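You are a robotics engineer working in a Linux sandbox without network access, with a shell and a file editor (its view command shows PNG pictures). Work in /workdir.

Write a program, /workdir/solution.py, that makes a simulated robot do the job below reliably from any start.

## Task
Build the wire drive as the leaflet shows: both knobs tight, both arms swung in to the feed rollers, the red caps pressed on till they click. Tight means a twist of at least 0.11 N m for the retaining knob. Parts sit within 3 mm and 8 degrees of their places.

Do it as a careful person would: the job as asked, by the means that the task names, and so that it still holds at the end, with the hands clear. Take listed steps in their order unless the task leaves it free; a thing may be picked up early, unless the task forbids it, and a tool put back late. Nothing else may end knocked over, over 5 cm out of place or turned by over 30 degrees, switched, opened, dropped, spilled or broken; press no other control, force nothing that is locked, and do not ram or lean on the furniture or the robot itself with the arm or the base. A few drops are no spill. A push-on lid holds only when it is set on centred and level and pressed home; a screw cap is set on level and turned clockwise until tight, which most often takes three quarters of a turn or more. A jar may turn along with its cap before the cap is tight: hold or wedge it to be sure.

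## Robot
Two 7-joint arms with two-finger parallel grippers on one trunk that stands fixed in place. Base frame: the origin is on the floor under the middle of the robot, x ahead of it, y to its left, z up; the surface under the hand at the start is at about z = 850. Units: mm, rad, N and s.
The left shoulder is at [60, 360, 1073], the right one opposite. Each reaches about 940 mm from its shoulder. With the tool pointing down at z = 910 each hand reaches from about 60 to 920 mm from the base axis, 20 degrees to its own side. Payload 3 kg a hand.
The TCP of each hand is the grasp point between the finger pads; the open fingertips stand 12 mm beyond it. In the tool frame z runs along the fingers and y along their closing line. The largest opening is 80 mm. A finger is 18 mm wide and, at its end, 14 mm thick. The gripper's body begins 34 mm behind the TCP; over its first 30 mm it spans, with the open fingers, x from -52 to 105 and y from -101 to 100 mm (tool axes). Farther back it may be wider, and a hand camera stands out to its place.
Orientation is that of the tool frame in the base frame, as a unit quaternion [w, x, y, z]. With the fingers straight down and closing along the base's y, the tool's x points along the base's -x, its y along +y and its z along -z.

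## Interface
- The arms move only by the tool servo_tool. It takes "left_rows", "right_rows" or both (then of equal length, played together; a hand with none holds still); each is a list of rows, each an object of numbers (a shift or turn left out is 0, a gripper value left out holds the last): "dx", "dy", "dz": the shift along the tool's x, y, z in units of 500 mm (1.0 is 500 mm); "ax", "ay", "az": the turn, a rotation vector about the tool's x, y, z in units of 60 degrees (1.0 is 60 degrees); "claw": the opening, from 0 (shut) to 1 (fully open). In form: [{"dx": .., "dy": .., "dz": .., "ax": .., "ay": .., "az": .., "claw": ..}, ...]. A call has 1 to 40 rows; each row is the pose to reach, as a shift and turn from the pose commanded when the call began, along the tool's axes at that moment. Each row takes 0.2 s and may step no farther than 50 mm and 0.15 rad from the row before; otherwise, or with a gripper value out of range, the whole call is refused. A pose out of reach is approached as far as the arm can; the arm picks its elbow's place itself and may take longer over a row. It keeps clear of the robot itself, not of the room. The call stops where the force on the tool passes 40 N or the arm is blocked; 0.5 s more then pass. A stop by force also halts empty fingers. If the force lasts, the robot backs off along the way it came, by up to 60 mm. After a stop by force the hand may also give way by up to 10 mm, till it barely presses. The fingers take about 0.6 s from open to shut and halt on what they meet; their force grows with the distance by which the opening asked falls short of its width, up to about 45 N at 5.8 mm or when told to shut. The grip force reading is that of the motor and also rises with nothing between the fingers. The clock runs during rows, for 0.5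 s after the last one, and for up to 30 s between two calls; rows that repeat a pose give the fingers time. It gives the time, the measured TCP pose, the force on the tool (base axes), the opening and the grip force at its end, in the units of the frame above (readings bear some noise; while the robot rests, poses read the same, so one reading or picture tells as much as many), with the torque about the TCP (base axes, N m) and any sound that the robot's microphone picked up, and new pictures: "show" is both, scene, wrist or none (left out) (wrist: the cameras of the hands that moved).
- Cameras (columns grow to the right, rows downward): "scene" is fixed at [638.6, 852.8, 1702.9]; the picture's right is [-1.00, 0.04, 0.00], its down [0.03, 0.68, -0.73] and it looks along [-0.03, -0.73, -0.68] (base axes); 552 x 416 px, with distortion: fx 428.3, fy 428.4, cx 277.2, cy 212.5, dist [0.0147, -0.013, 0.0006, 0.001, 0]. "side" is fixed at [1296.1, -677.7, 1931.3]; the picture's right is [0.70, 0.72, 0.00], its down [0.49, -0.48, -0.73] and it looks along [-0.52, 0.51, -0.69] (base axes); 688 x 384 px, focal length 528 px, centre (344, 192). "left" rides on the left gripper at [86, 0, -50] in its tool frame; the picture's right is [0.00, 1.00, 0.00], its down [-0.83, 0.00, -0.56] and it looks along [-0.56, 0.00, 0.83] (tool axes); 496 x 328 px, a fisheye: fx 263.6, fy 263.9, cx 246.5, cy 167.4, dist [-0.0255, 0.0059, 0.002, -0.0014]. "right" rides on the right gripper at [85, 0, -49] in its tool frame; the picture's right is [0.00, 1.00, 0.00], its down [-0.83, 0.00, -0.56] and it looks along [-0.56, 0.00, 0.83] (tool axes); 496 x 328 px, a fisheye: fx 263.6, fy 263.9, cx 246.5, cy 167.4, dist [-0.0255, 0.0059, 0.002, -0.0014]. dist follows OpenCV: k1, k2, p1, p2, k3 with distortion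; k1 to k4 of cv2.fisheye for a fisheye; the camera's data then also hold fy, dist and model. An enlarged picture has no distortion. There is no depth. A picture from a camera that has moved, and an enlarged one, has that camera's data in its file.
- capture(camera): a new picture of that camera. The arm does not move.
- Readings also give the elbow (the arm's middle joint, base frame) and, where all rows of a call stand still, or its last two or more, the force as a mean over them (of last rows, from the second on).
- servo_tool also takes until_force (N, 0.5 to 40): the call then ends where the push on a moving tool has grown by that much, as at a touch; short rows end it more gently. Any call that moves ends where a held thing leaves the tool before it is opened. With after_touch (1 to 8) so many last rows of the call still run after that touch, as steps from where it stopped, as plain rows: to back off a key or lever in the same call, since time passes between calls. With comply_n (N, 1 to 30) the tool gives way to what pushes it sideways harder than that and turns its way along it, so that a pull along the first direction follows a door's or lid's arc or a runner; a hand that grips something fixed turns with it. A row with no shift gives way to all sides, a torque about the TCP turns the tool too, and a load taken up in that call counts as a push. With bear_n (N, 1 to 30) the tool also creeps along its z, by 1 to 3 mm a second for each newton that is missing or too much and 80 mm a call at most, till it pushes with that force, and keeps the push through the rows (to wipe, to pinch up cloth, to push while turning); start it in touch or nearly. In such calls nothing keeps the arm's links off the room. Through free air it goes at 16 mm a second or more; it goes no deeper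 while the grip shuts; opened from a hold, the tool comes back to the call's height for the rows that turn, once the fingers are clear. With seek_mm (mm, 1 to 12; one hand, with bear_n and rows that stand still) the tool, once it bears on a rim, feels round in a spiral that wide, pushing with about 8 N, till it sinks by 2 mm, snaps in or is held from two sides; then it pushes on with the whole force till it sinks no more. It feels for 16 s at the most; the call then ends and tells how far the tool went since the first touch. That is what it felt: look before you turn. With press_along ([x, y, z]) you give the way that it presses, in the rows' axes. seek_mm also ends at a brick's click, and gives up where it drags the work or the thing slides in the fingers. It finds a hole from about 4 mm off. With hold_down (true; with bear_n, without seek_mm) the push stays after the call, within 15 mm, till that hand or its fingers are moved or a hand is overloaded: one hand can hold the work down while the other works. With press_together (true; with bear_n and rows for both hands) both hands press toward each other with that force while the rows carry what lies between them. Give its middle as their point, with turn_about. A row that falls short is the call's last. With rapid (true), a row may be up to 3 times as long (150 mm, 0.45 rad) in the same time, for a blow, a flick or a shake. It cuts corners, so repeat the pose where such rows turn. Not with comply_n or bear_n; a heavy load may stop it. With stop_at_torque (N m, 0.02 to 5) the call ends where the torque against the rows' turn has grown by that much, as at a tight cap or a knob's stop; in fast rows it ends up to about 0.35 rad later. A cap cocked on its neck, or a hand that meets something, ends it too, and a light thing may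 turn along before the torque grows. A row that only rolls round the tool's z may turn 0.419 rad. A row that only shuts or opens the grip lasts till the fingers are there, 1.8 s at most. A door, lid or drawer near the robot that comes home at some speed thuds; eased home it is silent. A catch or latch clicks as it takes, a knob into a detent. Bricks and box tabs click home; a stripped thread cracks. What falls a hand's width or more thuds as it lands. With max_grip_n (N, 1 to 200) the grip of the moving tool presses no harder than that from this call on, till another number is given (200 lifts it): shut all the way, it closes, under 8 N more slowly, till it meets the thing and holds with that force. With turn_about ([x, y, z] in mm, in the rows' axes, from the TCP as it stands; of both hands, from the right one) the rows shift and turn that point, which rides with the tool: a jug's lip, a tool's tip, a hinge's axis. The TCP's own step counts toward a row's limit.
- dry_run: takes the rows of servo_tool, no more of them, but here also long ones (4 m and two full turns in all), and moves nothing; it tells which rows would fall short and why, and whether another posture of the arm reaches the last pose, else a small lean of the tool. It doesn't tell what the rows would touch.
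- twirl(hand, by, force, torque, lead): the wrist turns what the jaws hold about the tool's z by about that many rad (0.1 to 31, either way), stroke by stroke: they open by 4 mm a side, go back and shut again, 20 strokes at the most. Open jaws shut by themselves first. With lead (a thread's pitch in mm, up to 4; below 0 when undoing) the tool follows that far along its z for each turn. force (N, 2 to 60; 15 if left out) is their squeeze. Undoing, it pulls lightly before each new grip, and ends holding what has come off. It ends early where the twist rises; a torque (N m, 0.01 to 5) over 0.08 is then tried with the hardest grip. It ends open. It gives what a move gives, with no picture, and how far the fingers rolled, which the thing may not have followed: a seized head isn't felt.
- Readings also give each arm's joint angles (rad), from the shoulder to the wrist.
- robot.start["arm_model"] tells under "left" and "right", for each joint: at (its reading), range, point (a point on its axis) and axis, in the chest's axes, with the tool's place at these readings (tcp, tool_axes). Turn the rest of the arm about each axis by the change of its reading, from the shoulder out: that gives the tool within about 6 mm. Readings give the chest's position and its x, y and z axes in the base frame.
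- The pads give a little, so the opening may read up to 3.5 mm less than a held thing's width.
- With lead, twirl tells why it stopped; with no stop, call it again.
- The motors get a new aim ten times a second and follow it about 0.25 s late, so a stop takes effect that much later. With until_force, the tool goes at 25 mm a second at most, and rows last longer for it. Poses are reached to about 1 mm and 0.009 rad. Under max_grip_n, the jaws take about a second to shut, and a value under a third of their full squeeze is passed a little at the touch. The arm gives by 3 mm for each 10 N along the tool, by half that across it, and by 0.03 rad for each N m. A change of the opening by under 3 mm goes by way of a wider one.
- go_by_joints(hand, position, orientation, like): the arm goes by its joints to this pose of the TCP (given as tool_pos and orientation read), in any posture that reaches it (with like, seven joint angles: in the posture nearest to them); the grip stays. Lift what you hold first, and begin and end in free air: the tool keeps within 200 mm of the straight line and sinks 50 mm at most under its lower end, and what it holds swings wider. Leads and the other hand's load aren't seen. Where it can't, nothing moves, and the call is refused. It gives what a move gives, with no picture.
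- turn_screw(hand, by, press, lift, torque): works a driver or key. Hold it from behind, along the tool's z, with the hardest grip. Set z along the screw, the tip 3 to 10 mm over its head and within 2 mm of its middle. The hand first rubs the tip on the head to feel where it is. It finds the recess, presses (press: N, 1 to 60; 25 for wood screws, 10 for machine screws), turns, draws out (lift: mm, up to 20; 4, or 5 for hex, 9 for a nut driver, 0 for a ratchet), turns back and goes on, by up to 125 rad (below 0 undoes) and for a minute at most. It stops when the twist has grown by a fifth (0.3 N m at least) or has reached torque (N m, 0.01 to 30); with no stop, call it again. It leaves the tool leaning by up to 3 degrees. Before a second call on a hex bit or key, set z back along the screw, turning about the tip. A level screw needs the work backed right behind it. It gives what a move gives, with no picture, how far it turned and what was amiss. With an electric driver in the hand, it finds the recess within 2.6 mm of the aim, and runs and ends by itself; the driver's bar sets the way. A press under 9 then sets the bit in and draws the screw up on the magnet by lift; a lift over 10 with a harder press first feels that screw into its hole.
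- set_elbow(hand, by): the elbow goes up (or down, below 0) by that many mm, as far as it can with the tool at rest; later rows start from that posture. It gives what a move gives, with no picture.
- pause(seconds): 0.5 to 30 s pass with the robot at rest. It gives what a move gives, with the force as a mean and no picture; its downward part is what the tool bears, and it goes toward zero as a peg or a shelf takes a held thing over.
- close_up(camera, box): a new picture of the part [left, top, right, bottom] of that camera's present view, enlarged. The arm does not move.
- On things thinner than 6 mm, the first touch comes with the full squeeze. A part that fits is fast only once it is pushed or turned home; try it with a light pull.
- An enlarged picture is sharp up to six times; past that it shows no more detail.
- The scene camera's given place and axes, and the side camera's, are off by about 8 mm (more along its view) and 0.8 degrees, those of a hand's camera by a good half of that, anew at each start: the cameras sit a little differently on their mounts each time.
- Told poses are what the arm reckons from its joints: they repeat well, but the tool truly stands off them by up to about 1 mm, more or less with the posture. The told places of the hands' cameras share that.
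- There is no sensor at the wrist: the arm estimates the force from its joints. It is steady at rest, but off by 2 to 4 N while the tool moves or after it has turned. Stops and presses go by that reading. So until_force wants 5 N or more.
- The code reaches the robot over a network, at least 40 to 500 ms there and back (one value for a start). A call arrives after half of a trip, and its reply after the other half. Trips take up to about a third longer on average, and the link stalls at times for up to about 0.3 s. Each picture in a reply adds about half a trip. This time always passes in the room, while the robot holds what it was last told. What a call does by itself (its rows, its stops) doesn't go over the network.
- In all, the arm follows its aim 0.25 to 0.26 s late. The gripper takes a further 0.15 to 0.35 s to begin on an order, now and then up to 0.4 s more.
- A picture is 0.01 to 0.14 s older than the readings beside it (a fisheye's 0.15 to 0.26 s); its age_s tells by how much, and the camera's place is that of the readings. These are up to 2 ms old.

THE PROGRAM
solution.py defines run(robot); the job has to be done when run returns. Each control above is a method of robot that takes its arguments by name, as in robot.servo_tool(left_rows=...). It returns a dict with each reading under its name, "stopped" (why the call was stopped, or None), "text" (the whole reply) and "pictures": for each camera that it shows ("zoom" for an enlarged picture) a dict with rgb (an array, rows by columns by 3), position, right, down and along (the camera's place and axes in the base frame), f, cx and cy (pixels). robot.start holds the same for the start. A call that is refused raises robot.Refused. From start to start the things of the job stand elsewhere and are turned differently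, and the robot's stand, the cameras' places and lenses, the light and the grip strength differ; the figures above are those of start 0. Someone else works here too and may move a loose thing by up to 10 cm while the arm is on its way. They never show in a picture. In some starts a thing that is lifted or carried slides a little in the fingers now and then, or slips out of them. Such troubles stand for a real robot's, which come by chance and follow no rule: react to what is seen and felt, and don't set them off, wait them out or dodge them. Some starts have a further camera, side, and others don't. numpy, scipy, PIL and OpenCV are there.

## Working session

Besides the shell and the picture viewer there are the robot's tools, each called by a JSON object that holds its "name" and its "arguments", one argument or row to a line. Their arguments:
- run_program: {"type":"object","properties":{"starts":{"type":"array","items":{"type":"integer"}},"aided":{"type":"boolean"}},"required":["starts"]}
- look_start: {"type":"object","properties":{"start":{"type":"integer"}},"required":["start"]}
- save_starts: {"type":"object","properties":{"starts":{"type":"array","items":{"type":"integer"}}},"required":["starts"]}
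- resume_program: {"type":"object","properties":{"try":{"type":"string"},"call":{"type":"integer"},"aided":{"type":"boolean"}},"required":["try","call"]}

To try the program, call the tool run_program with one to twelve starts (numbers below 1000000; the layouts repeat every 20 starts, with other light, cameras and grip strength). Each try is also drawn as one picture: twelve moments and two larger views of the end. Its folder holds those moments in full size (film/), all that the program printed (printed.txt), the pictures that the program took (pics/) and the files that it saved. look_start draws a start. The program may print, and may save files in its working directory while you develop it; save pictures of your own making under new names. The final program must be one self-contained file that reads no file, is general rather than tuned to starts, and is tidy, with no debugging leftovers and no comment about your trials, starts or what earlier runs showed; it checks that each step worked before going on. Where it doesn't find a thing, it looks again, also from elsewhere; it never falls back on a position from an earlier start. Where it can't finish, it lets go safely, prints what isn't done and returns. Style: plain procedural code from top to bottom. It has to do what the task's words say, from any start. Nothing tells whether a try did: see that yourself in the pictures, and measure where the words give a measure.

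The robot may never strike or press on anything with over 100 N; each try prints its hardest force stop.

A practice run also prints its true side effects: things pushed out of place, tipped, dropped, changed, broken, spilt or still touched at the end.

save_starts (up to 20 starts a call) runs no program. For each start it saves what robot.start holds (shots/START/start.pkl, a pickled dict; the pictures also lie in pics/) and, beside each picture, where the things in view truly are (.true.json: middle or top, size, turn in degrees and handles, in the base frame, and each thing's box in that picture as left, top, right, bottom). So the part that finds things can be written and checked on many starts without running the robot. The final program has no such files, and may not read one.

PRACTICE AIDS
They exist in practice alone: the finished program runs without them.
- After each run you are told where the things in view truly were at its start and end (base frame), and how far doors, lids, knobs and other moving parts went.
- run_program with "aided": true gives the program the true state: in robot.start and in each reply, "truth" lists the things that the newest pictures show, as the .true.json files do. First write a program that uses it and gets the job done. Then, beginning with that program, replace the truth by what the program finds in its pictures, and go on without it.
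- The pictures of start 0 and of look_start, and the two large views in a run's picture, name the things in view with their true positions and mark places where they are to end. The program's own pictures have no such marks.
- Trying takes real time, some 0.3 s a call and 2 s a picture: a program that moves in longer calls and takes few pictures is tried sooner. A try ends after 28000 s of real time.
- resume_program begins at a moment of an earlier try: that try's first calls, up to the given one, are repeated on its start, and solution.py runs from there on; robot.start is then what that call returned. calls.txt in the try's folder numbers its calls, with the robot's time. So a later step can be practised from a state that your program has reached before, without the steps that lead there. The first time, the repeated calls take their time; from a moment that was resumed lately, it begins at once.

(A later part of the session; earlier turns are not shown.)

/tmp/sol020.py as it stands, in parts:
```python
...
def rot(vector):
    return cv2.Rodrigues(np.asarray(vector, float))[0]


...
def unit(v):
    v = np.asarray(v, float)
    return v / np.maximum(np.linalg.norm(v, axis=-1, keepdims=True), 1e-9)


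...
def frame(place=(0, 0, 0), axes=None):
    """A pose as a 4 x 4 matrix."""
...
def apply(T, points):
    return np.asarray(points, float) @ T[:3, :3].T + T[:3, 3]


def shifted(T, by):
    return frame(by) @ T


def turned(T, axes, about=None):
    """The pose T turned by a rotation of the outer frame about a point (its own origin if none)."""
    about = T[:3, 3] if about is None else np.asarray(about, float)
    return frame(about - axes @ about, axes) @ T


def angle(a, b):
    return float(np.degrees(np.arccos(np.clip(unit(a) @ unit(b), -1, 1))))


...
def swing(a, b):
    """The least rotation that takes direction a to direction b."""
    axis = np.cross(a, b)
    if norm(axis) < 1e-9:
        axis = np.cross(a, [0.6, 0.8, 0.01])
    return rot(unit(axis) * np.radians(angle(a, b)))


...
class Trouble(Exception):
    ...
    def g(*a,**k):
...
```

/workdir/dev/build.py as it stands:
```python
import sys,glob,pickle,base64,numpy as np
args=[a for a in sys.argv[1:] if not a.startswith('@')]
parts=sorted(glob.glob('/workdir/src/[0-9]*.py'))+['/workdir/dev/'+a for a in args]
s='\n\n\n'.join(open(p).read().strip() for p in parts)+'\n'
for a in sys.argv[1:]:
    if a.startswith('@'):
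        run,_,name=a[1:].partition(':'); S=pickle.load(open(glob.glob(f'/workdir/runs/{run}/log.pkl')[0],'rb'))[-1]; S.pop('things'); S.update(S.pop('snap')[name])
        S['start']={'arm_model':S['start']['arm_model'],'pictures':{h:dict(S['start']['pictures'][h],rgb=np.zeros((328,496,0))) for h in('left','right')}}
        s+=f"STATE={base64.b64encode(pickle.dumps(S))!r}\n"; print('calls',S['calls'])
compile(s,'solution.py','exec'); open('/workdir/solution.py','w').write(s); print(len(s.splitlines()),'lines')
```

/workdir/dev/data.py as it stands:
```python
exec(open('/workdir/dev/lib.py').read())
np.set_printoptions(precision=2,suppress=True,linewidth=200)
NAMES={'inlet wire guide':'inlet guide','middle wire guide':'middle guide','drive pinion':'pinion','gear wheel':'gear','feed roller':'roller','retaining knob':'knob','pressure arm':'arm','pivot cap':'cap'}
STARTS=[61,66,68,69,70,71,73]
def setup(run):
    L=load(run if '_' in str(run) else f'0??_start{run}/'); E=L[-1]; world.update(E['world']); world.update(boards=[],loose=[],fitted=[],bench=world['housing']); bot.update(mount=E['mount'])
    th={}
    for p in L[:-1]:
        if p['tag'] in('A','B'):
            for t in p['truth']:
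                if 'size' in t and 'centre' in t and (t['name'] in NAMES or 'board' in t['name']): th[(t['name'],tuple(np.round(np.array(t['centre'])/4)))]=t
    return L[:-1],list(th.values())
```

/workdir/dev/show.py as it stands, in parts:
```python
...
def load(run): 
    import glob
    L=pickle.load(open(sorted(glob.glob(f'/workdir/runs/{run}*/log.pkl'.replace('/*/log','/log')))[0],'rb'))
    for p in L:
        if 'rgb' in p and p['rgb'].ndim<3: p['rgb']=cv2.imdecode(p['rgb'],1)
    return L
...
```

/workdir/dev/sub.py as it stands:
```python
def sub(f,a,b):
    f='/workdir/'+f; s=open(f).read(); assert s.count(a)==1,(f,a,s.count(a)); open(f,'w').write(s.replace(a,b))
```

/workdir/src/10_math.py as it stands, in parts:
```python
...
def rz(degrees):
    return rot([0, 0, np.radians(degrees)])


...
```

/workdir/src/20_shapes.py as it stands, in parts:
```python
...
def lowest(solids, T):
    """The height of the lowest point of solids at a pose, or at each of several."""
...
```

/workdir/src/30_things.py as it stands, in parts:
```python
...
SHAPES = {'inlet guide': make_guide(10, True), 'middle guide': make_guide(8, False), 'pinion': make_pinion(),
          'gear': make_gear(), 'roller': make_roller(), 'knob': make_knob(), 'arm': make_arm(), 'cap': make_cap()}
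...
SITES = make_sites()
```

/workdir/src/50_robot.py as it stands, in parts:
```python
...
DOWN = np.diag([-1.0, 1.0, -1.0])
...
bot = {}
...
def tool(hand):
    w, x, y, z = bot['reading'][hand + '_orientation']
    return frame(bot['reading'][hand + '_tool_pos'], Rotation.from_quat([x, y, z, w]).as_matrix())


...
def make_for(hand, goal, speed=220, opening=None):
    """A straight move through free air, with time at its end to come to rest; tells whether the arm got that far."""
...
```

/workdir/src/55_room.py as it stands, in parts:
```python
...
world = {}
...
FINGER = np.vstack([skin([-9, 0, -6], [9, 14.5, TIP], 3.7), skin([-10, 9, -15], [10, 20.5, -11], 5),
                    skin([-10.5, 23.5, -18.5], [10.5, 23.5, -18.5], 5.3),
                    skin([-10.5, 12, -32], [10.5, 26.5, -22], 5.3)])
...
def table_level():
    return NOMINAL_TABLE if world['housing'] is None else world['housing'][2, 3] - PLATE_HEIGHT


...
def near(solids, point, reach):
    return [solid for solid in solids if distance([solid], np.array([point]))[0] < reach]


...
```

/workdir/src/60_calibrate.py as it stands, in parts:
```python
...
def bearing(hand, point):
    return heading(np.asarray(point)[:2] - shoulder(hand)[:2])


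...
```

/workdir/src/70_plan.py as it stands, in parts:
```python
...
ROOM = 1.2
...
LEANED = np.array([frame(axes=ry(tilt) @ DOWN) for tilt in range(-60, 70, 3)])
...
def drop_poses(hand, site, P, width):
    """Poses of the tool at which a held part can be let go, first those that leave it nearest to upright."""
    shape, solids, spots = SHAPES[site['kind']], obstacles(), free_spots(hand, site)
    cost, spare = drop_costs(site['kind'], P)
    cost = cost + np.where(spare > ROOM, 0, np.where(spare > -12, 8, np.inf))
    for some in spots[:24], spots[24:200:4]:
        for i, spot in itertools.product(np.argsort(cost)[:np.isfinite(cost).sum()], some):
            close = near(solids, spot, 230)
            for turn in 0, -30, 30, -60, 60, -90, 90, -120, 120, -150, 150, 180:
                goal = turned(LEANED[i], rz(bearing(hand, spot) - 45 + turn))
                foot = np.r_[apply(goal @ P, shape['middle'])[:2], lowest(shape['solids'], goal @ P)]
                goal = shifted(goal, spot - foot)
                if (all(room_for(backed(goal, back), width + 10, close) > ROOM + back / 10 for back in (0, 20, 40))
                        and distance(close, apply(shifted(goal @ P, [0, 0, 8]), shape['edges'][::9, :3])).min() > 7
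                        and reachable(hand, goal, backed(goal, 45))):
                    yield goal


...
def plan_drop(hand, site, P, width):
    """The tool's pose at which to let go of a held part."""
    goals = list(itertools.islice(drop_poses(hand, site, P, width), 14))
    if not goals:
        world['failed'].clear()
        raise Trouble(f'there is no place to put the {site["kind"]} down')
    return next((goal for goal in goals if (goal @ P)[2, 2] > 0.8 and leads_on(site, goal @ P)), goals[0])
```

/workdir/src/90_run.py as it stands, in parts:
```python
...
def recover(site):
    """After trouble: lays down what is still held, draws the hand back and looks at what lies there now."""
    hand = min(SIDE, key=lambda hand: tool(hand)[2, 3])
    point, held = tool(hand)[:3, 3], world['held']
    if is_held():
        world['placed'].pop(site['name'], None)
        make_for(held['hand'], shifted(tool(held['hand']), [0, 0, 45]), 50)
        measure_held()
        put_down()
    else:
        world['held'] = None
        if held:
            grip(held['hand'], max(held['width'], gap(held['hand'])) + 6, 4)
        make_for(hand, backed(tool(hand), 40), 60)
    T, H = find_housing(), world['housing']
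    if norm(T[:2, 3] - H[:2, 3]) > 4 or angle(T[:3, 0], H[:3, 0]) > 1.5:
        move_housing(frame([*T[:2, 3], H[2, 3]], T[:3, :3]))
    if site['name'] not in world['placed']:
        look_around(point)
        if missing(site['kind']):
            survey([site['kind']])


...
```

```bash
cd /workdir && export OMP_NUM_THREADS=1 OPENBLAS_NUM_THREADS=1 && cat > /tmp/drop.py <<'E'
# a held part in odd poses: is there always a way to lay it down?
exec(open('/workdir/dev/plan.py').read().split('def one')[0])
import copy
E=load('031_start164/')[-1]
class R: start=E['start']
rng=np.random.default_rng(1)
def setup(site):
    S=copy.deepcopy(E['snap'][site['name']]); bot.update(robot=R,reading=dict(S['reading'])); world.update(S['world']); world.update(held=None,failed=[])
site=SITES[8]; setup(site)
P0=frame([6.5,-6.5,9.9],swing(np.array([0,0,1.]),unit(np.array([-0.57,0.57,-0.6]))))
bad=0
for i in range(30):
    P=shifted(turned(P0,rot(rng.normal(0,0.1,3)),apply(P0,[0,0,11.5])),rng.normal(0,1.5,3)*[1,0.2,1]); t0=time.time()
    try: g=plan_drop('right',site,P,29.8); print(f"lean {angle(g[:3,2],[0,0,-1]):.0f}/t{angle((g@P)[:3,2],[0,0,1]):.0f}/h{(lowest(SHAPES['knob']['solids'],g@P)-table_level()):.0f}/{time.time()-t0:.0f}s",end='  ')
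    except Trouble: bad+=1; print('NONE',end='  ')
print('\nknob bad',bad)
for site in SITES:
    setup(site); sh=SHAPES[site['kind']]; bad=0; tm=0; hs=[]
    for i in range(6):
        A=Rotation.random(random_state=rng).as_matrix(); P=frame([0,0,0],A); P=shifted(P,rng.uniform(-6,6,3)*[1,0,1]+[0,0,4]-apply(P,sh['middle'])); t0=time.time()
        w=np.ptp(apply(P,sh['edges'][:,:3])[:,1])
        if w>65: continue
        try: g=plan_drop('right',site,P,w); hs.append(round(lowest(sh['solids'],g@P)-table_level()))
        except Trouble: bad+=1
        tm=max(tm,time.time()-t0)
    print(site['name'],'bad',bad,hs,f'{tm:.0f}s')
E
timeout 550 python3 /tmp/drop.py
```

```text
lean 39/t89/h16/0s  lean 45/t91/h16/1s  lean 36/t78/h16/1s  lean 48/t88/h16/1s  lean 27/t22/h16/2s  lean 33/t80/h16/1s  lean 42/t78/h16/1s  lean 42/t81/h16/1s  lean 39/t90/h16/1s  lean 42/t85/h16/1s  lean 48/t90/h16/1s  lean 36/t82/h16/1s  lean 18/t68/h16/1s  lean 27/t73/h16/1s  lean 42/t90/h16/1s  NONE  lean 48/t87/h16/1s  lean 18/t71/h16/1s  lean 45/t91/h16/1s  lean 45/t87/h16/1s  lean 27/t69/h16/1s  lean 48/t89/h16/1s  lean 42/t86/h16/1s  lean 33/t72/h16/1s  lean 24/t71/h16/1s  lean 48/t88/h16/1s  lean 45/t82/h16/1s  lean 39/t85/h16/1s  lean 45/t87/h16/1s  lean 48/t91/h16/1s  
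knob bad 1
inlet guide bad 0 [0, 0, 0, 0, 0, 0] 1s
middle guide bad 1 [16, 0, 16, 16, 16] 1s
pinion bad 1 [16, 16, 0, 16, 0] 27s
first gear bad 1 [16, 0, 0, 0, 0] 33s
second gear bad 2 [0, 16, 16, 0] 28s
first roller bad 0 [16, 16, 16, 16, 16, 16] 2s
second roller bad 0 [16, 16, 16, 16, 16, 16] 5s
first knob bad 0 [16, 16, 16, 16, 16, 16] 5s
second knob bad 0 [16, 16, 16, 16, 16, 16] 2s
first arm bad 0 [0, 0, 0, 0, 0] 2s
second arm bad 0 [16, 16] 2s
first cap bad 2 [16, 16, 16, 16] 6s
second cap bad 5 [16] 0s
```

```bash
cd /workdir && export OMP_NUM_THREADS=1 OPENBLAS_NUM_THREADS=1 && python3 - <<'E'
exec(open('dev/sub.py').read())
sub('src/70_plan.py','''    """Poses of the tool at which a held part can be let go, first those that leave it nearest to upright."""
''','''    """Poses of the tool at which a held part can be let go: first those that leave it nearest to upright, last
    those with the tool straight down, from which it tips over as it will."""
''')
sub('src/70_plan.py','''    for some in spots[:24], spots[24:200:4]:
        for i, spot in itertools.product(np.argsort(cost)[:np.isfinite(cost).sum()], some):
            close = near(solids, spot, 230)
            for turn in 0, -30, 30, -60, 60, -90, 90, -120, 120, -150, 150, 180:
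                goal = turned(LEANED[i], rz(bearing(hand, spot) - 45 + turn))
                foot = np.r_[apply(goal @ P, shape['middle'])[:2], lowest(shape['solids'], goal @ P)]
                goal = shifted(goal, spot - foot)
''','''    steady = LEANED[np.argsort(cost)[:np.isfinite(cost).sum()]]
    for leans, some in (steady, spots[:24]), (steady, spots[24:200:4]), ([frame(axes=DOWN)], spots):
        for lean, spot in itertools.product(leans, some):
            close = near(solids, spot, 230)
            foot = min(lowest(shape['solids'], lean @ P), (FINGER @ lean[2, :3]).min() - ROOM - 0.1)
            for turn in 0, -30, 30, -60, 60, -90, 90, -120, 120, -150, 150, 180:
                goal = turned(lean, rz(bearing(hand, spot) - 45 + turn))
                goal = shifted(goal, spot - np.r_[apply(goal @ P, shape['middle'])[:2], foot])
''')
sub('src/90_run.py','''        make_for(held['hand'], shifted(tool(held['hand']), [0, 0, 45]), 50)
''','''        here = tool(held['hand'])
        make_for(held['hand'], shifted(here, [0, 0, min(45, table_level() + 150 - here[2, 3])]), 50)
''')
E
grep -n -A12 "^def turned" src/10_math.py; timeout 550 python3 /tmp/drop.py
```

```text
53:def turned(T, axes, about=None):
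54-    """The pose T turned by a rotation of the outer frame about a point (its own origin if none)."""
55-    about = T[:3, 3] if about is None else np.asarray(about, float)
56-    return frame(about - axes @ about, axes) @ T
57-
58-
59-def angle(a, b):
60-    return float(np.degrees(np.arccos(np.clip(unit(a) @ unit(b), -1, 1))))
61-
62-
63-def heading(v):
64-    return float(np.degrees(np.arctan2(v[1], v[0])))
65-
lean 39/t89/h16/1s  lean 45/t91/h16/1s  lean 36/t78/h16/1s  lean 48/t88/h16/1s  lean 27/t22/h16/2s  lean 33/t80/h16/1s  lean 42/t78/h16/1s  lean 42/t81/h16/1s  lean 39/t90/h16/1s  lean 42/t85/h16/1s  lean 48/t90/h16/1s  lean 36/t82/h16/1s  lean 18/t68/h16/1s  lean 27/t73/h16/1s  lean 42/t90/h16/1s  lean 0/t58/h16/1s  lean 48/t87/h16/1s  lean 18/t71/h16/1s  lean 45/t91/h16/1s  lean 45/t87/h16/1s  lean 27/t69/h16/1s  lean 48/t89/h16/1s  lean 42/t86/h16/1s  lean 33/t72/h16/1s  lean 24/t71/h16/1s  lean 48/t88/h16/1s  lean 45/t82/h16/1s  lean 39/t85/h16/1s  lean 45/t87/h16/1s  lean 48/t91/h16/1s  
knob bad 0
inlet guide bad 0 [0, 0, 0, 0, 0, 0] 1s
middle guide bad 0 [16, 0, 16, 16, 16, 16] 1s
pinion bad 0 [4, 16, 16, 0, 16, 0] 30s
first gear bad 0 [16, 0, 0, 0, 16, 0] 35s
second gear bad 0 [0, 16, 4, 16, 16, 0] 26s
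first roller bad 0 [16, 16, 16, 16, 16, 16] 2s
second roller bad 0 [3, 16, 16, 16, 16, 16] 8s
first knob bad 0 [16, 16, 16, 16, 16, 16] 5s
second knob bad 0 [16, 16, 16, 16, 16, 16] 2s
first arm bad 0 [0, 0, 0, 0, 0] 2s
second arm bad 0 [16, 16] 2s
first cap bad 0 [16, 16, 16, 16, 16, 16] 6s
second cap bad 0 [16, 3, 16, 16, 2, 0] 3s
```

```bash
cd /workdir && python3 - <<'E'
exec(open('dev/sub.py').read())
sub('src/90_run.py','min(45, table_level() + 150 - here[2, 3])','np.clip(table_level() + 150 - here[2, 3], 0, 45)')
E
cp -r src bak/src_1850; python3 dev/build.py hooks.py t_full.py
```

```text
2177 lines
```

{"name": "run_program", "arguments": {
  "starts": [209,210,211,212,213,214,215,216,217]
}}

```text
start 209: the program ran to its end; ended at 1521 s after 667 calls; force stops 0; side effects: none; picture: runs/033_start209/film.png
truly, at the start (base frame, mm): middle wire guide middle [638.0, -484.0, 863.0], turned -178.0 degrees; inlet wire guide middle [554.0, 284.0, 881.0], turned -153.0 degrees; drive pinion middle [721.0, 350.0, 876.0], turned -135.0 degrees; gear wheel middle [530.0, 344.0, 864.0], turned 94.0 degrees; feed roller middle [673.0, -361.0, 872.0], turned 41.0 degrees; pressure arm middle [618.0, 139.0, 862.0], turned 9.0 degrees; gear wheel middle [623.0, 338.0, 871.0], turned 59.0 degrees; feed roller middle [551.0, -107.0, 856.0], turned -63.0 degrees; pressure arm middle [726.0, -275.0, 878.0], turned 74.0 degrees; retaining knob middle [610.0, -207.0, 859.0], turned 111.0 degrees; pivot cap middle [759.0, 248.0, 874.0], turned 165.0 degrees; retaining knob middle [535.0, -461.0, 859.0], turned -169.0 degrees; pivot cap middle [498.0, -400.0, 858.0], turned 63.0 degrees; roller board middle [675.0, -345.0, 858.0], turned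 -90.0 degrees; gear board middle [675.0, 265.0, 858.0], turned -90.0 degrees; wire drive housing middle [675.0, -40.0, 890.0], turned -90.0 degrees
truly, at the end (base frame, mm): middle wire guide middle [661.0, -33.0, 915.0], turned 90.0 degrees; inlet wire guide middle [662.0, 46.0, 915.0], turned -90.0 degrees; drive pinion middle [626.0, -33.0, 910.0], turned -129.0 degrees; gear wheel middle [643.0, -69.0, 905.0], turned 30.0 degrees; feed roller middle [643.0, -69.0, 916.0], turned 27.0 degrees; pressure arm middle [690.0, 23.0, 912.0], turned -117.0 degrees; gear wheel middle [643.0, 3.0, 905.0], turned 22.0 degrees; feed roller middle [643.0, 3.0, 916.0], turned -144.0 degrees; pressure arm middle [690.0, -89.0, 912.0], turned 118.0 degrees; retaining knob middle [643.0, 3.0, 931.0], turned -174.0 degrees; pivot cap middle [704.0, 49.0, 931.0], turned 165.0 degrees; retaining knob middle [643.0, -69.0, 931.0], turned -99.0 degrees; pivot cap middle [704.0, -115.0, 931.0], turned -130.0 degrees; emergency stop knob middle [440.0, 583.0, 932.0], slid to 0.0 (shut 0.0, open 7.0); axis far button middle [385.0, 662.0, 910.0], slid to -0.0 (shut 0.0, open 4.0)
truly, parts that move: emergency stop knob slides from 0 (shut) to 7 (open) mm: 0 at the start, 0 to 0 on the way, 0 at the end; axis far button slides from 0 (shut) to 4 (open) mm: -0 at the start, -0 to -0 on the way, -0 at the end; axis carriage slides from 0 (shut) to 1300 (open) mm: 0 at the start, 0 to 0 on the way, 0 at the end
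The wire drive is built.

start 210: the program ran to its end; ended at 1564 s after 675 calls; force stops 0; side effects: none; picture: runs/033_start210/film.png
truly, at the start (base frame, mm): middle wire guide middle [631.0, -374.0, 881.0], turned 106.0 degrees; inlet wire guide middle [660.0, 268.0, 881.0], turned -13.0 degrees; drive pinion middle [597.0, 147.0, 870.0], turned -161.0 degrees; gear wheel middle [536.0, 337.0, 871.0], turned -34.0 degrees; feed roller middle [553.0, -93.0, 856.0], turned -71.0 degrees; pressure arm middle [707.0, 322.0, 878.0], turned -79.0 degrees; gear wheel middle [633.0, 387.0, 863.0], turned 24.0 degrees; feed roller middle [655.0, -468.0, 864.0], turned 111.0 degrees; pressure arm middle [750.0, -351.0, 878.0], turned -18.0 degrees; retaining knob middle [700.0, -269.0, 875.0], turned -110.0 degrees; pivot cap middle [665.0, 190.0, 874.0], turned -27.0 degrees; retaining knob middle [584.0, -409.0, 875.0], turned -95.0 degrees; pivot cap middle [760.0, -223.0, 858.0], turned -174.0 degrees; roller board middle [684.0, -352.0, 858.0], turned -95.0 degrees; gear board middle [631.0, 267.0, 858.0], turned -79.0 degrees; wire drive housing middle [675.0, -40.0, 890.0], turned -90.0 degrees
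truly, at the end (base frame, mm): middle wire guide middle [661.0, -33.0, 915.0], turned 90.0 degrees; inlet wire guide middle [660.0, 46.0, 915.0], turned -90.0 degrees; drive pinion middle [625.0, -33.0, 910.0], turned 83.0 degrees; gear wheel middle [642.0, 3.0, 905.0], turned -68.0 degrees; feed roller middle [642.0, 3.0, 916.0], turned -143.0 degrees; pressure arm middle [689.0, 23.0, 912.0], turned -117.0 degrees; gear wheel middle [642.0, -69.0, 905.0], turned -144.0 degrees; feed roller middle [642.0, -69.0, 916.0], turned 132.0 degrees; pressure arm middle [690.0, -89.0, 912.0], turned 118.0 degrees; retaining knob middle [642.0, 3.0, 931.0], turned -72.0 degrees; pivot cap middle [702.0, 49.0, 931.0], turned -17.0 degrees; retaining knob middle [642.0, -69.0, 931.0], turned -63.0 degrees; pivot cap middle [703.0, -115.0, 931.0], turned -42.0 degrees; emergency stop knob middle [440.0, 583.0, 932.0], slid to 0.0 (shut 0.0, open 7.0); axis far button middle [385.0, 662.0, 910.0], slid to -0.0 (shut 0.0, open 4.0)
truly, parts that move: emergency stop knob slides from 0 (shut) to 7 (open) mm: 0 at the start, 0 to 0 on the way, 0 at the end; axis far button slides from 0 (shut) to 4 (open) mm: -0 at the start, -0 to -0 on the way, -0 at the end; axis carriage slides from 0 (shut) to 1300 (open) mm: 0 at the start, 0 to 0 on the way, 0 at the end
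The wire drive is built.

start 211: the program ran to its end; ended at 1751 s after 729 calls; force stops 0; side effects: none; picture: runs/033_start211/film.png
truly, at the start (base frame, mm): middle wire guide middle [772.0, -531.0, 858.0], turned 146.0 degrees; inlet wire guide middle [655.0, 84.0, 863.0], turned 167.0 degrees; drive pinion middle [610.0, 94.0, 860.0], turned 126.0 degrees; gear wheel middle [700.0, 339.0, 855.0], turned 39.0 degrees; feed roller middle [553.0, -381.0, 872.0], turned -174.0 degrees; pressure arm middle [670.0, 188.0, 878.0], turned -174.0 degrees; gear wheel middle [555.0, 15.0, 855.0], turned 83.0 degrees; feed roller middle [705.0, -458.0, 872.0], turned 80.0 degrees; pressure arm middle [736.0, -276.0, 870.0], turned 24.0 degrees; retaining knob middle [544.0, -223.0, 859.0], turned 12.0 degrees; pivot cap middle [671.0, 239.0, 874.0], turned 119.0 degrees; retaining knob middle [520.0, -472.0, 864.0], turned 95.0 degrees; pivot cap middle [664.0, -343.0, 874.0], turned -72.0 degrees; emergency stop knob middle [440.0, 534.0, 932.0], slid to 0.0 (shut 0.0, open 7.0); axis far button middle [385.0, 612.0, 910.0], slid to -0.0 (shut 0.0, open 4.0); axis home button middle [385.0, 662.0, 910.0], slid to -0.0 (shut 0.0, open 4.0)
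truly, at the end (base frame, mm): middle wire guide middle [662.0, -83.0, 915.0], turned 90.0 degrees; inlet wire guide middle [662.0, -4.0, 915.0], turned -90.0 degrees; drive pinion middle [626.0, -83.0, 910.0], turned 36.0 degrees; gear wheel middle [643.0, -119.0, 905.0], turned 43.0 degrees; feed roller middle [643.0, -47.0, 916.0], turned 164.0 degrees; pressure arm middle [691.0, -27.0, 912.0], turned -117.0 degrees; gear wheel middle [643.0, -47.0, 905.0], turned 7.0 degrees; feed roller middle [643.0, -119.0, 916.0], turned 76.0 degrees; pressure arm middle [690.0, -138.0, 912.0], turned 118.0 degrees; retaining knob middle [643.0, -47.0, 931.0], turned 29.0 degrees; pivot cap middle [704.0, -1.0, 931.0], turned 129.0 degrees; retaining knob middle [643.0, -119.0, 931.0], turned 176.0 degrees; pivot cap middle [704.0, -165.0, 931.0], turned -55.0 degrees; emergency stop knob middle [440.0, 534.0, 932.0], slid to 0.0 (shut 0.0, open 7.0); axis far button middle [385.0, 612.0, 910.0], slid to -0.0 (shut 0.0, open 4.0); axis home button middle [385.0, 662.0, 910.0], slid to -0.0 (shut 0.0, open 4.0)
truly, parts that move: emergency stop knob slides from 0 (shut) to 7 (open) mm: 0 at the start, 0 to 0 on the way, 0 at the end; axis far button slides from 0 (shut) to 4 (open) mm: -0 at the start, -0 to -0 on the way, -0 at the end; axis home button slides from 0 (shut) to 4 (open) mm: -0 at the start, -0 to -0 on the way, -0 at the end; axis carriage slides from 0 (shut) to 1300 (open) mm: 0 at the start, 0 to 0 on the way, 0 at the end
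middle guide: the middle guide is no longer where it was
The wire drive is built.

start 212: the program ran to its end; ended at 1432 s after 703 calls; force stops 0; side effects: none; picture: runs/033_start212/film.png
truly, at the start (base frame, mm): middle wire guide middle [640.0, -326.0, 858.0], turned 22.0 degrees; inlet wire guide middle [644.0, 308.0, 868.0], turned 101.0 degrees; drive pinion middle [712.0, 290.0, 860.0], turned -86.0 degrees; gear wheel middle [705.0, 537.0, 855.0], turned 100.0 degrees; feed roller middle [560.0, -89.0, 868.0], turned 138.0 degrees; pressure arm middle [673.0, 414.0, 878.0], turned 75.0 degrees; gear wheel middle [580.0, 523.0, 866.0], turned 104.0 degrees; feed roller middle [547.0, 53.0, 856.0], turned -138.0 degrees; pressure arm middle [760.0, -177.0, 878.0], turned 80.0 degrees; retaining knob middle [704.0, -50.0, 859.0], turned 144.0 degrees; pivot cap middle [769.0, 317.0, 874.0], turned -54.0 degrees; retaining knob middle [601.0, -175.0, 875.0], turned 25.0 degrees; pivot cap middle [739.0, -249.0, 874.0], turned 59.0 degrees; wire drive housing middle [675.0, 110.0, 890.0], turned -90.0 degrees; roller board middle [675.0, -195.0, 858.0], turned -90.0 degrees; gear board middle [675.0, 415.0, 858.0], turned -90.0 degrees
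truly, at the end (base frame, mm): middle wire guide middle [662.0, 117.0, 915.0], turned 90.0 degrees; inlet wire guide middle [662.0, 195.0, 915.0], turned -90.0 degrees; drive pinion middle [626.0, 117.0, 910.0], turned -50.0 degrees; gear wheel middle [643.0, 81.0, 905.0], turned 110.0 degrees; feed roller middle [643.0, 81.0, 916.0], turned 163.0 degrees; pressure arm middle [690.0, 172.0, 912.0], turned -118.0 degrees; gear wheel middle [643.0, 153.0, 905.0], turned -60.0 degrees; feed roller middle [643.0, 153.0, 916.0], turned 154.0 degrees; pressure arm middle [690.0, 61.0, 912.0], turned 117.0 degrees; retaining knob middle [643.0, 153.0, 931.0], turned 165.0 degrees; pivot cap middle [704.0, 199.0, 931.0], turned -53.0 degrees; retaining knob middle [643.0, 81.0, 931.0], turned 47.0 degrees; pivot cap middle [704.0, 35.0, 931.0], turned 82.0 degrees; emergency stop knob middle [440.0, 733.0, 932.0], slid to 0.0 (shut 0.0, open 7.0)
truly, parts that move: emergency stop knob slides from 0 (shut) to 7 (open) mm: 0 at the start, 0 to 0 on the way, 0 at the end; axis carriage slides from 0 (shut) to 1300 (open) mm: 0 at the start, 0 to 0 on the way, 0 at the end
The wire drive is built.

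start 213: the program ran to its end; ended at 1685 s after 744 calls; force stops 0; side effects: none; picture: runs/033_start213/film.png
truly, at the start (base frame, mm): middle wire guide middle [659.0, -232.0, 881.0], turned 58.0 degrees; inlet wire guide middle [570.0, 243.0, 881.0], turned -154.0 degrees; drive pinion middle [483.0, 110.0, 860.0], turned -107.0 degrees; gear wheel middle [669.0, 212.0, 867.0], turned -125.0 degrees; feed roller middle [647.0, -334.0, 872.0], turned -15.0 degrees; pressure arm middle [665.0, 388.0, 878.0], turned 48.0 degrees; gear wheel middle [586.0, 311.0, 871.0], turned -161.0 degrees; feed roller middle [600.0, -151.0, 856.0], turned -5.0 degrees; pressure arm middle [720.0, -423.0, 871.0], turned 125.0 degrees; retaining knob middle [484.0, -65.0, 859.0], turned 6.0 degrees; pivot cap middle [479.0, 412.0, 860.0], turned 174.0 degrees; retaining knob middle [657.0, -446.0, 859.0], turned -80.0 degrees; pivot cap middle [654.0, -148.0, 858.0], turned 116.0 degrees; gear board middle [598.0, 309.0, 858.0], turned -81.0 degrees; roller board middle [625.0, -295.0, 858.0], turned -90.0 degrees; wire drive housing middle [625.0, 10.0, 890.0], turned -90.0 degrees
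truly, at the end (base frame, mm): middle wire guide middle [612.0, 17.0, 915.0], turned 90.0 degrees; inlet wire guide middle [612.0, 96.0, 915.0], turned -90.0 degrees; drive pinion middle [575.0, 17.0, 910.0], turned -74.0 degrees; gear wheel middle [592.0, 53.0, 905.0], turned 70.0 degrees; feed roller middle [593.0, -19.0, 916.0], turned -40.0 degrees; pressure arm middle [639.0, 73.0, 912.0], turned -119.0 degrees; gear wheel middle [592.0, -19.0, 905.0], turned 173.0 degrees; feed roller middle [592.0, 53.0, 916.0], turned 9.0 degrees; pressure arm middle [640.0, -39.0, 912.0], turned 118.0 degrees; retaining knob middle [592.0, 53.0, 931.0], turned 26.0 degrees; pivot cap middle [653.0, 99.0, 931.0], turned 61.0 degrees; retaining knob middle [592.0, -19.0, 931.0], turned 152.0 degrees; pivot cap middle [653.0, -65.0, 931.0], turned 9.0 degrees; emergency stop knob middle [390.0, 633.0, 932.0], slid to 0.0 (shut 0.0, open 7.0); steel test strip middle [580.0, -540.0, 853.0], turned -87.0 degrees
truly, parts that move: emergency stop knob slides from 0 (shut) to 7 (open) mm: 0 at the start, 0 to 0 on the way, 0 at the end; axis carriage slides from 0 (shut) to 1300 (open) mm: 0 at the start, 0 to 0 on the way, 0 at the end
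The wire drive is built.

start 214: the program ran to its end; ended at 1389 s after 670 calls; force stops 0; side effects: none; picture: runs/033_start214/film.png
truly, at the start (base frame, mm): middle wire guide middle [534.0, -275.0, 865.0], turned 127.0 degrees; inlet wire guide middle [724.0, 84.0, 865.0], turned -171.0 degrees; drive pinion middle [576.0, 239.0, 876.0], turned 88.0 degrees; gear wheel middle [663.0, 88.0, 855.0], turned -83.0 degrees; feed roller middle [694.0, -267.0, 856.0], turned -54.0 degrees; pressure arm middle [701.0, 344.0, 871.0], turned -84.0 degrees; gear wheel middle [595.0, 321.0, 867.0], turned 2.0 degrees; feed roller middle [699.0, -389.0, 872.0], turned 43.0 degrees; pressure arm middle [760.0, -355.0, 878.0], turned -90.0 degrees; retaining knob middle [611.0, -362.0, 875.0], turned -80.0 degrees; pivot cap middle [634.0, 157.0, 874.0], turned -28.0 degrees; retaining knob middle [640.0, -262.0, 859.0], turned 84.0 degrees; pivot cap middle [699.0, -451.0, 874.0], turned 70.0 degrees; gear board middle [675.0, 215.0, 858.0], turned -90.0 degrees; roller board middle [675.0, -395.0, 858.0], turned -90.0 degrees; wire drive housing middle [675.0, -90.0, 890.0], turned -90.0 degrees
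truly, at the end (base frame, mm): middle wire guide middle [662.0, -83.0, 915.0], turned -90.0 degrees; inlet wire guide middle [661.0, -4.0, 915.0], turned -90.0 degrees; drive pinion middle [625.0, -83.0, 910.0], turned 105.0 degrees; gear wheel middle [642.0, -46.0, 905.0], turned 83.0 degrees; feed roller middle [642.0, -47.0, 916.0], turned 121.0 degrees; pressure arm middle [690.0, -28.0, 912.0], turned -115.0 degrees; gear wheel middle [642.0, -118.0, 905.0], turned -170.0 degrees; feed roller middle [642.0, -119.0, 916.0], turned 23.0 degrees; pressure arm middle [690.0, -139.0, 912.0], turned 118.0 degrees; retaining knob middle [642.0, -119.0, 931.0], turned -59.0 degrees; pivot cap middle [703.0, -1.0, 931.0], turned -18.0 degrees; retaining knob middle [642.0, -47.0, 931.0], turned 145.0 degrees; pivot cap middle [703.0, -165.0, 931.0], turned 101.0 degrees; emergency stop knob middle [440.0, 534.0, 932.0], slid to 0.0 (shut 0.0, open 7.0)
truly, parts that move: emergency stop knob slides from 0 (shut) to 7 (open) mm: 0 at the start, 0 to 0 on the way, 0 at the end; axis carriage slides from 0 (shut) to 1300 (open) mm: 0 at the start, 0 to 0 on the way, 0 at the end
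first gear: the gear is no longer where it was
first gear: stopped in row 7 (right hand): the held thing left the tool; the commanded pose is now the measured one
The wire drive is built.

start 215: the program ran to its end; ended at 1486 s after 663 calls; force stops 0; side effects: none; picture: runs/033_start215/film.png
truly, at the start (base frame, mm): middle wire guide middle [491.0, -19.0, 865.0], turned -21.0 degrees; inlet wire guide middle [649.0, 225.0, 865.0], turned -117.0 degrees; drive pinion middle [562.0, 349.0, 876.0], turned 169.0 degrees; gear wheel middle [479.0, 407.0, 864.0], turned 143.0 degrees; feed roller middle [596.0, -358.0, 865.0], turned -129.0 degrees; pressure arm middle [649.0, 339.0, 878.0], turned -33.0 degrees; gear wheel middle [604.0, 475.0, 865.0], turned -80.0 degrees; feed roller middle [715.0, -211.0, 872.0], turned 101.0 degrees; pressure arm middle [707.0, -127.0, 864.0], turned -4.0 degrees; retaining knob middle [509.0, -167.0, 875.0], turned 90.0 degrees; pivot cap middle [694.0, 272.0, 874.0], turned -104.0 degrees; retaining knob middle [517.0, -406.0, 859.0], turned 43.0 degrees; pivot cap middle [668.0, -283.0, 874.0], turned 25.0 degrees; roller board middle [625.0, -245.0, 858.0], turned -90.0 degrees; gear board middle [625.0, 365.0, 858.0], turned -90.0 degrees; wire drive housing middle [625.0, 60.0, 890.0], turned -90.0 degrees
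truly, at the end (base frame, mm): middle wire guide middle [611.0, 68.0, 915.0], turned -90.0 degrees; inlet wire guide middle [611.0, 147.0, 915.0], turned -90.0 degrees; drive pinion middle [575.0, 68.0, 910.0], turned 180.0 degrees; gear wheel middle [592.0, 103.0, 905.0], turned 61.0 degrees; feed roller middle [592.0, 32.0, 916.0], turned -103.0 degrees; pressure arm middle [639.0, 124.0, 912.0], turned -118.0 degrees; gear wheel middle [592.0, 32.0, 905.0], turned 120.0 degrees; feed roller middle [592.0, 104.0, 916.0], turned -147.0 degrees; pressure arm middle [639.0, 12.0, 912.0], turned 118.0 degrees; retaining knob middle [592.0, 104.0, 931.0], turned 119.0 degrees; pivot cap middle [653.0, 150.0, 931.0], turned -99.0 degrees; retaining knob middle [592.0, 32.0, 931.0], turned -145.0 degrees; pivot cap middle [653.0, -14.0, 931.0], turned 51.0 degrees; emergency stop knob middle [390.0, 683.0, 932.0], slid to 0.0 (shut 0.0, open 7.0); axis far button middle [335.0, 762.0, 910.0], slid to -0.0 (shut 0.0, open 4.0); axis home button middle [335.0, 812.0, 910.0], slid to -0.0 (shut 0.0, open 4.0)
truly, parts that move: emergency stop knob slides from 0 (shut) to 7 (open) mm: 0 at the start, 0 to 0 on the way, 0 at the end; axis far button slides from 0 (shut) to 4 (open) mm: -0 at the start, -0 to -0 on the way, -0 at the end; axis home button slides from 0 (shut) to 4 (open) mm: -0 at the start, -0 to -0 on the way, -0 at the end; axis carriage slides from 0 (shut) to 1300 (open) mm: 0 at the start, 0 to 0 on the way, 0 at the end
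first roller: stopped in row 6 (right hand): the held thing left the tool; the commanded pose is now the measured one
The wire drive is built.

start 216: the program ran to its end; ended at 1477 s after 719 calls; force stops 0; side effects: none; picture: runs/033_start216/film.png
truly, at the start (base frame, mm): middle wire guide middle [443.0, -11.0, 865.0], turned 5.0 degrees; inlet wire guide middle [584.0, 442.0, 863.0], turned -1.0 degrees; drive pinion middle [635.0, 345.0, 876.0], turned -76.0 degrees; gear wheel middle [541.0, 350.0, 871.0], turned 73.0 degrees; feed roller middle [454.0, -222.0, 872.0], turned 55.0 degrees; pressure arm middle [644.0, 255.0, 878.0], turned -108.0 degrees; gear wheel middle [552.0, 220.0, 871.0], turned -95.0 degrees; feed roller middle [516.0, -157.0, 864.0], turned -168.0 degrees; pressure arm middle [561.0, -256.0, 878.0], turned -110.0 degrees; retaining knob middle [454.0, -83.0, 859.0], turned -176.0 degrees; pivot cap middle [400.0, 260.0, 858.0], turned 109.0 degrees; retaining knob middle [505.0, -360.0, 875.0], turned -24.0 degrees; pivot cap middle [564.0, -413.0, 858.0], turned 100.0 degrees; roller board middle [569.0, -281.0, 858.0], turned -95.0 degrees; gear board middle [572.0, 316.0, 858.0], turned -89.0 degrees; wire drive housing middle [575.0, 10.0, 890.0], turned -90.0 degrees
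truly, at the end (base frame, mm): middle wire guide middle [561.0, 17.0, 915.0], turned -90.0 degrees; inlet wire guide middle [561.0, 95.0, 915.0], turned -90.0 degrees; drive pinion middle [525.0, 17.0, 910.0], turned -23.0 degrees; gear wheel middle [542.0, -20.0, 905.0], turned 44.0 degrees; feed roller middle [542.0, -20.0, 916.0], turned 15.0 degrees; pressure arm middle [590.0, 72.0, 912.0], turned -116.0 degrees; gear wheel middle [542.0, 52.0, 905.0], turned -113.0 degrees; feed roller middle [542.0, 52.0, 916.0], turned -11.0 degrees; pressure arm middle [589.0, -39.0, 912.0], turned 118.0 degrees; retaining knob middle [542.0, 52.0, 931.0], turned 117.0 degrees; pivot cap middle [603.0, 98.0, 931.0], turned 103.0 degrees; retaining knob middle [542.0, -20.0, 931.0], turned 11.0 degrees; pivot cap middle [603.0, -66.0, 931.0], turned 138.0 degrees; emergency stop knob middle [340.0, 633.0, 932.0], slid to 0.0 (shut 0.0, open 7.0); steel test strip middle [530.0, -540.0, 853.0], turned -87.0 degrees; steel test strip middle [525.0, -700.0, 853.0], turned -95.0 degrees
truly, parts that move: emergency stop knob slides from 0 (shut) to 7 (open) mm: 0 at the start, 0 to 0 on the way, 0 at the end; axis carriage slides from 0 (shut) to 1300 (open) mm: 0 at the start, 0 to 0 on the way, 0 at the end
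pinion: stopped in row 6 (left hand): the held thing left the tool; the commanded pose is now the measured one
pinion: the pinion is not in the fingers
The wire drive is built.

start 217: the program ran to its end; ended at 1331 s after 601 calls; force stops 0; side effects: none; picture: runs/033_start217/film.png
truly, at the start (base frame, mm): middle wire guide middle [556.0, -197.0, 881.0], turned -5.0 degrees; inlet wire guide middle [527.0, 302.0, 881.0], turned -4.0 degrees; drive pinion middle [448.0, 238.0, 876.0], turned -121.0 degrees; gear wheel middle [586.0, 405.0, 871.0], turned -32.0 degrees; feed roller middle [589.0, -345.0, 872.0], turned 38.0 degrees; pressure arm middle [656.0, 333.0, 878.0], turned 4.0 degrees; gear wheel middle [458.0, 167.0, 855.0], turned 94.0 degrees; feed roller middle [654.0, -173.0, 856.0], turned 1.0 degrees; pressure arm middle [486.0, -382.0, 878.0], turned -155.0 degrees; retaining knob middle [670.0, -276.0, 875.0], turned -135.0 degrees; pivot cap middle [617.0, 193.0, 858.0], turned 160.0 degrees; retaining knob middle [457.0, -24.0, 859.0], turned 75.0 degrees; pivot cap middle [614.0, -255.0, 874.0], turned -101.0 degrees; gear board middle [575.0, 315.0, 858.0], turned -90.0 degrees; roller board middle [575.0, -295.0, 858.0], turned -90.0 degrees; hollow metal block middle [842.0, -109.0, 906.0], turned -90.0 degrees
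truly, at the end (base frame, mm): middle wire guide middle [561.0, 17.0, 915.0], turned -89.0 degrees; inlet wire guide middle [561.0, 96.0, 915.0], turned -90.0 degrees; drive pinion middle [525.0, 17.0, 910.0], turned -93.0 degrees; gear wheel middle [543.0, -19.0, 905.0], turned -25.0 degrees; feed roller middle [543.0, -19.0, 916.0], turned 11.0 degrees; pressure arm middle [589.0, 73.0, 912.0], turned -118.0 degrees; gear wheel middle [542.0, 53.0, 905.0], turned 91.0 degrees; feed roller middle [542.0, 53.0, 916.0], turned 12.0 degrees; pressure arm middle [590.0, -39.0, 912.0], turned 118.0 degrees; retaining knob middle [542.0, -19.0, 931.0], turned -110.0 degrees; pivot cap middle [603.0, 99.0, 931.0], turned -174.0 degrees; retaining knob middle [542.0, 53.0, 931.0], turned 11.0 degrees; pivot cap middle [604.0, -65.0, 931.0], turned -84.0 degrees; emergency stop knob middle [340.0, 633.0, 932.0], slid to 0.0 (shut 0.0, open 7.0); axis far button middle [285.0, 712.0, 910.0], slid to -0.0 (shut 0.0, open 4.0); axis home button middle [285.0, 762.0, 910.0], slid to -0.0 (shut 0.0, open 4.0)
truly, parts that move: emergency stop knob slides from 0 (shut) to 7 (open) mm: 0 at the start, 0 to 0 on the way, 0 at the end; axis far button slides from 0 (shut) to 4 (open) mm: -0 at the start, -0 to -0 on the way, -0 at the end; axis home button slides from 0 (shut) to 4 (open) mm: -0 at the start, -0 to -0 on the way, -0 at the end; axis carriage slides from 0 (shut) to 1300 (open) mm: 0 at the start, 0 to 0 on the way, 0 at the end
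second gear: the gear is no longer where it was
The wire drive is built.
```

```bash
cd /workdir; for s in 214 216; do grep -A60 "== first arm" runs/033_start$s/trace.txt | grep "==\|on_pin\|play\|TROUBLE\|HOUS" | cut -c1-150; done; grep -h "calibrate" runs/033_start214/trace.txt; grep -c "TROUBLE" runs/033_*/trace.txt; tail -qn1 runs/033_*/trace.txt
```

```text
[ 505  1117s] == first arm
[ 527  1164s]       play 6 -> [711.1 236.5 885.4] aim z 885.6 F [ 0.3  0.8 -2.1] part [716.13 288.63 866.49] | None
[ 556  1207s]       play 7 -> [702.9  -0.7 924.9] aim z 920.7 F [1.3 0.  4.3] part [703.38  -0.79 899.7 ] | None
[ 560  1214s]    on_pin: share 0.57 at [703.31  -1.34] height -0.89 yaw -115.9  #146
[ 560  1214s] == second arm
[ 588  1263s]       play 7 -> [ 703.8 -164.6  926.5] aim z 920.2 F [-0.4 -0.6 -1.2] part [ 704.27 -165.07  901.81] | force as was asked; the commanded
[ 592  1269s]    on_pin: share 0.56 at [ 704.01 -165.12] height -0.45 yaw 117.9  #155
[ 592  1269s] == first cap
[ 623  1318s]       play 7 -> [702.4  -0.2 938.2] aim z 934.3 F [ 1.9 -2.1  0. ] part [703.4   -1.48 922.47] | force as was asked; the commanded pose 
[ 624  1320s]       play 10 -> [702.5  -0.2 937. ] aim z 929.7 F [ 2.2 -0.5 -1.3] part [703.56  -1.5  921.28] | force as was asked; the commanded pose
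[ 627  1323s]    on_pin: share 0.79 at [703.03  -0.68] height -1.55 yaw -2.0  #164
[ 627  1323s] == second cap
[ 655  1366s]       play 7 -> [ 703.5 -164.1  938.1] aim z 933.4 F [ 2.2 -0.5  1.4] part [ 704.77 -164.36  923.22] | force as was asked; the commanded
[ 656  1368s]       play 10 -> [ 703.9 -164.4  937.1] aim z 929.6 F [ 0.8  0.5 -0.4] part [ 705.23 -164.64  922.23] | force as was asked; the commande
[ 659  1371s]    on_pin: share 0.80 at [ 704.14 -163.88] height -0.21 yaw 11.3  #173
[ 659  1371s] == first arm
[ 662  1375s]    on_pin: share 0.52 at [704.29  -1.02] height -0.65 yaw -115.5  #174
[ 662  1375s] == second arm
[ 664  1378s]    on_pin: share 0.54 at [ 704.46 -164.23] height -1.25 yaw 118.0  #175
[ 664  1378s] == first cap
[ 666  1380s]    on_pin: share 0.89 at [704.02   0.15] height -0.49 yaw -0.4  #176
[ 666  1380s] == second cap
[ 668  1383s]    on_pin: share 0.87 at [ 704.   -164.17] height -0.79 yaw 10.1  #177
[ 524  1130s] == first arm
[ 553  1181s]       play 7 -> [603.2  98.1 925.2] aim z 921.0 F [1.9 1.3 0.2] part [603.45  98.45 900.01] | force as was asked; the commanded pose now
[ 557  1187s]    on_pin: share 0.57 at [603.22  98.29] height -0.69 yaw -116.7  #151
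[ 557  1187s] == second arm
[ 585  1235s]       play 7 -> [602.9 -65.4 925.7] aim z 920.2 F [-1.4 -0.8  0.7] part [602.77 -65.3  901.36] | force as was asked; the commanded pose 
[ 589  1241s]    on_pin: share 0.57 at [603.7  -64.72] height 0.40 yaw 118.7  #160
[ 589  1241s] == first cap
[ 611  1292s]       play 6 -> [485.6 285.9 885. ] aim z 884.6 F [-0.8 -1.4 -0.1] part [486.68 284.77 879.15] | None
[ 634  1335s]       play 6 -> [486.2 284.  885.2] aim z 885.3 F [1.8 0.8 0.2] part [489.83 278.75 868.21] | None
[ 664  1378s]       play 7 -> [601.7  99.7 945.8] aim z 934.4 F [ 0.3 -0.4  2.3] part [602.84  98.74 930.28] | force as was asked; the commanded pose 
[ 666  1380s]       play 12 -> [602.7  98.5 937.7] aim z 930.9 F [ 2.4 -1.9 -1.7] part [604.07  97.41 922.16] | force as was asked; the commanded pose
[ 669  1384s]    on_pin: share 0.79 at [603.11  98.34] height -1.08 yaw 28.5  #180
[ 669  1384s] == second cap
[ 701  1431s]       play 7 -> [604.  -64.9 940.8] aim z 934.6 F [-0.5  0.6  0.8] part [604.34 -65.01 925.04] | force as was asked; the commanded pose 
[ 702  1433s]       play 10 -> [603.8 -65.  939.8] aim z 932.3 F [-0.9 -0.3 -2.1] part [604.18 -65.08 924.04] | force as was asked; the commanded pose
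[ 705  1436s] == first arm
[ 709  1446s]    on_pin: share 0.51 at [602.79  98.09] height -0.53 yaw -116.3  #190
[ 709  1446s] == second arm
[ 712  1455s]    on_pin: share 0.49 at [604.41 -65.04] height -0.51 yaw 118.5  #191
[ 712  1455s] == first cap
[ 715  1463s]    on_pin: share 0.88 at [603.39  98.57] height -0.97 yaw 31.6  #192
[ 715  1463s] == second cap
[ 718  1472s]    on_pin: share 0.85 at [604.1 -66.1] height 0.63 yaw 59.8  #193
[  24    44s]    calibrate: left [661.17 -82.67 899.18] yaw -0.07 cpu 6s #1..8
[  48   102s]    calibrate: right [662.74 -82.75 900.48] yaw 0.02 cpu 6s #9..16
runs/033_start209/trace.txt:0
runs/033_start210/trace.txt:0
runs/033_start211/trace.txt:1
runs/033_start212/trace.txt:0
runs/033_start213/trace.txt:0
runs/033_start214/trace.txt:1
runs/033_start215/trace.txt:1
runs/033_start216/trace.txt:2
runs/033_start217/trace.txt:1
[ 667  1520s] end; real 2618 cpu 121 rss MB 358
[ 675  1564s] end; real 2714 cpu 147 rss MB 339
[ 729  1751s] end; real 2868 cpu 136 rss MB 354
[ 703  1432s] end; real 2535 cpu 141 rss MB 363
[ 744  1685s] end; real 2866 cpu 146 rss MB 369
[ 670  1388s] end; real 2450 cpu 137 rss MB 356
[ 663  1486s] end; real 2561 cpu 124 rss MB 386
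[ 719  1476s] end; real 2619 cpu 140 rss MB 366
[ 601  1331s] end; real 2416 cpu 120 rss MB 351
```

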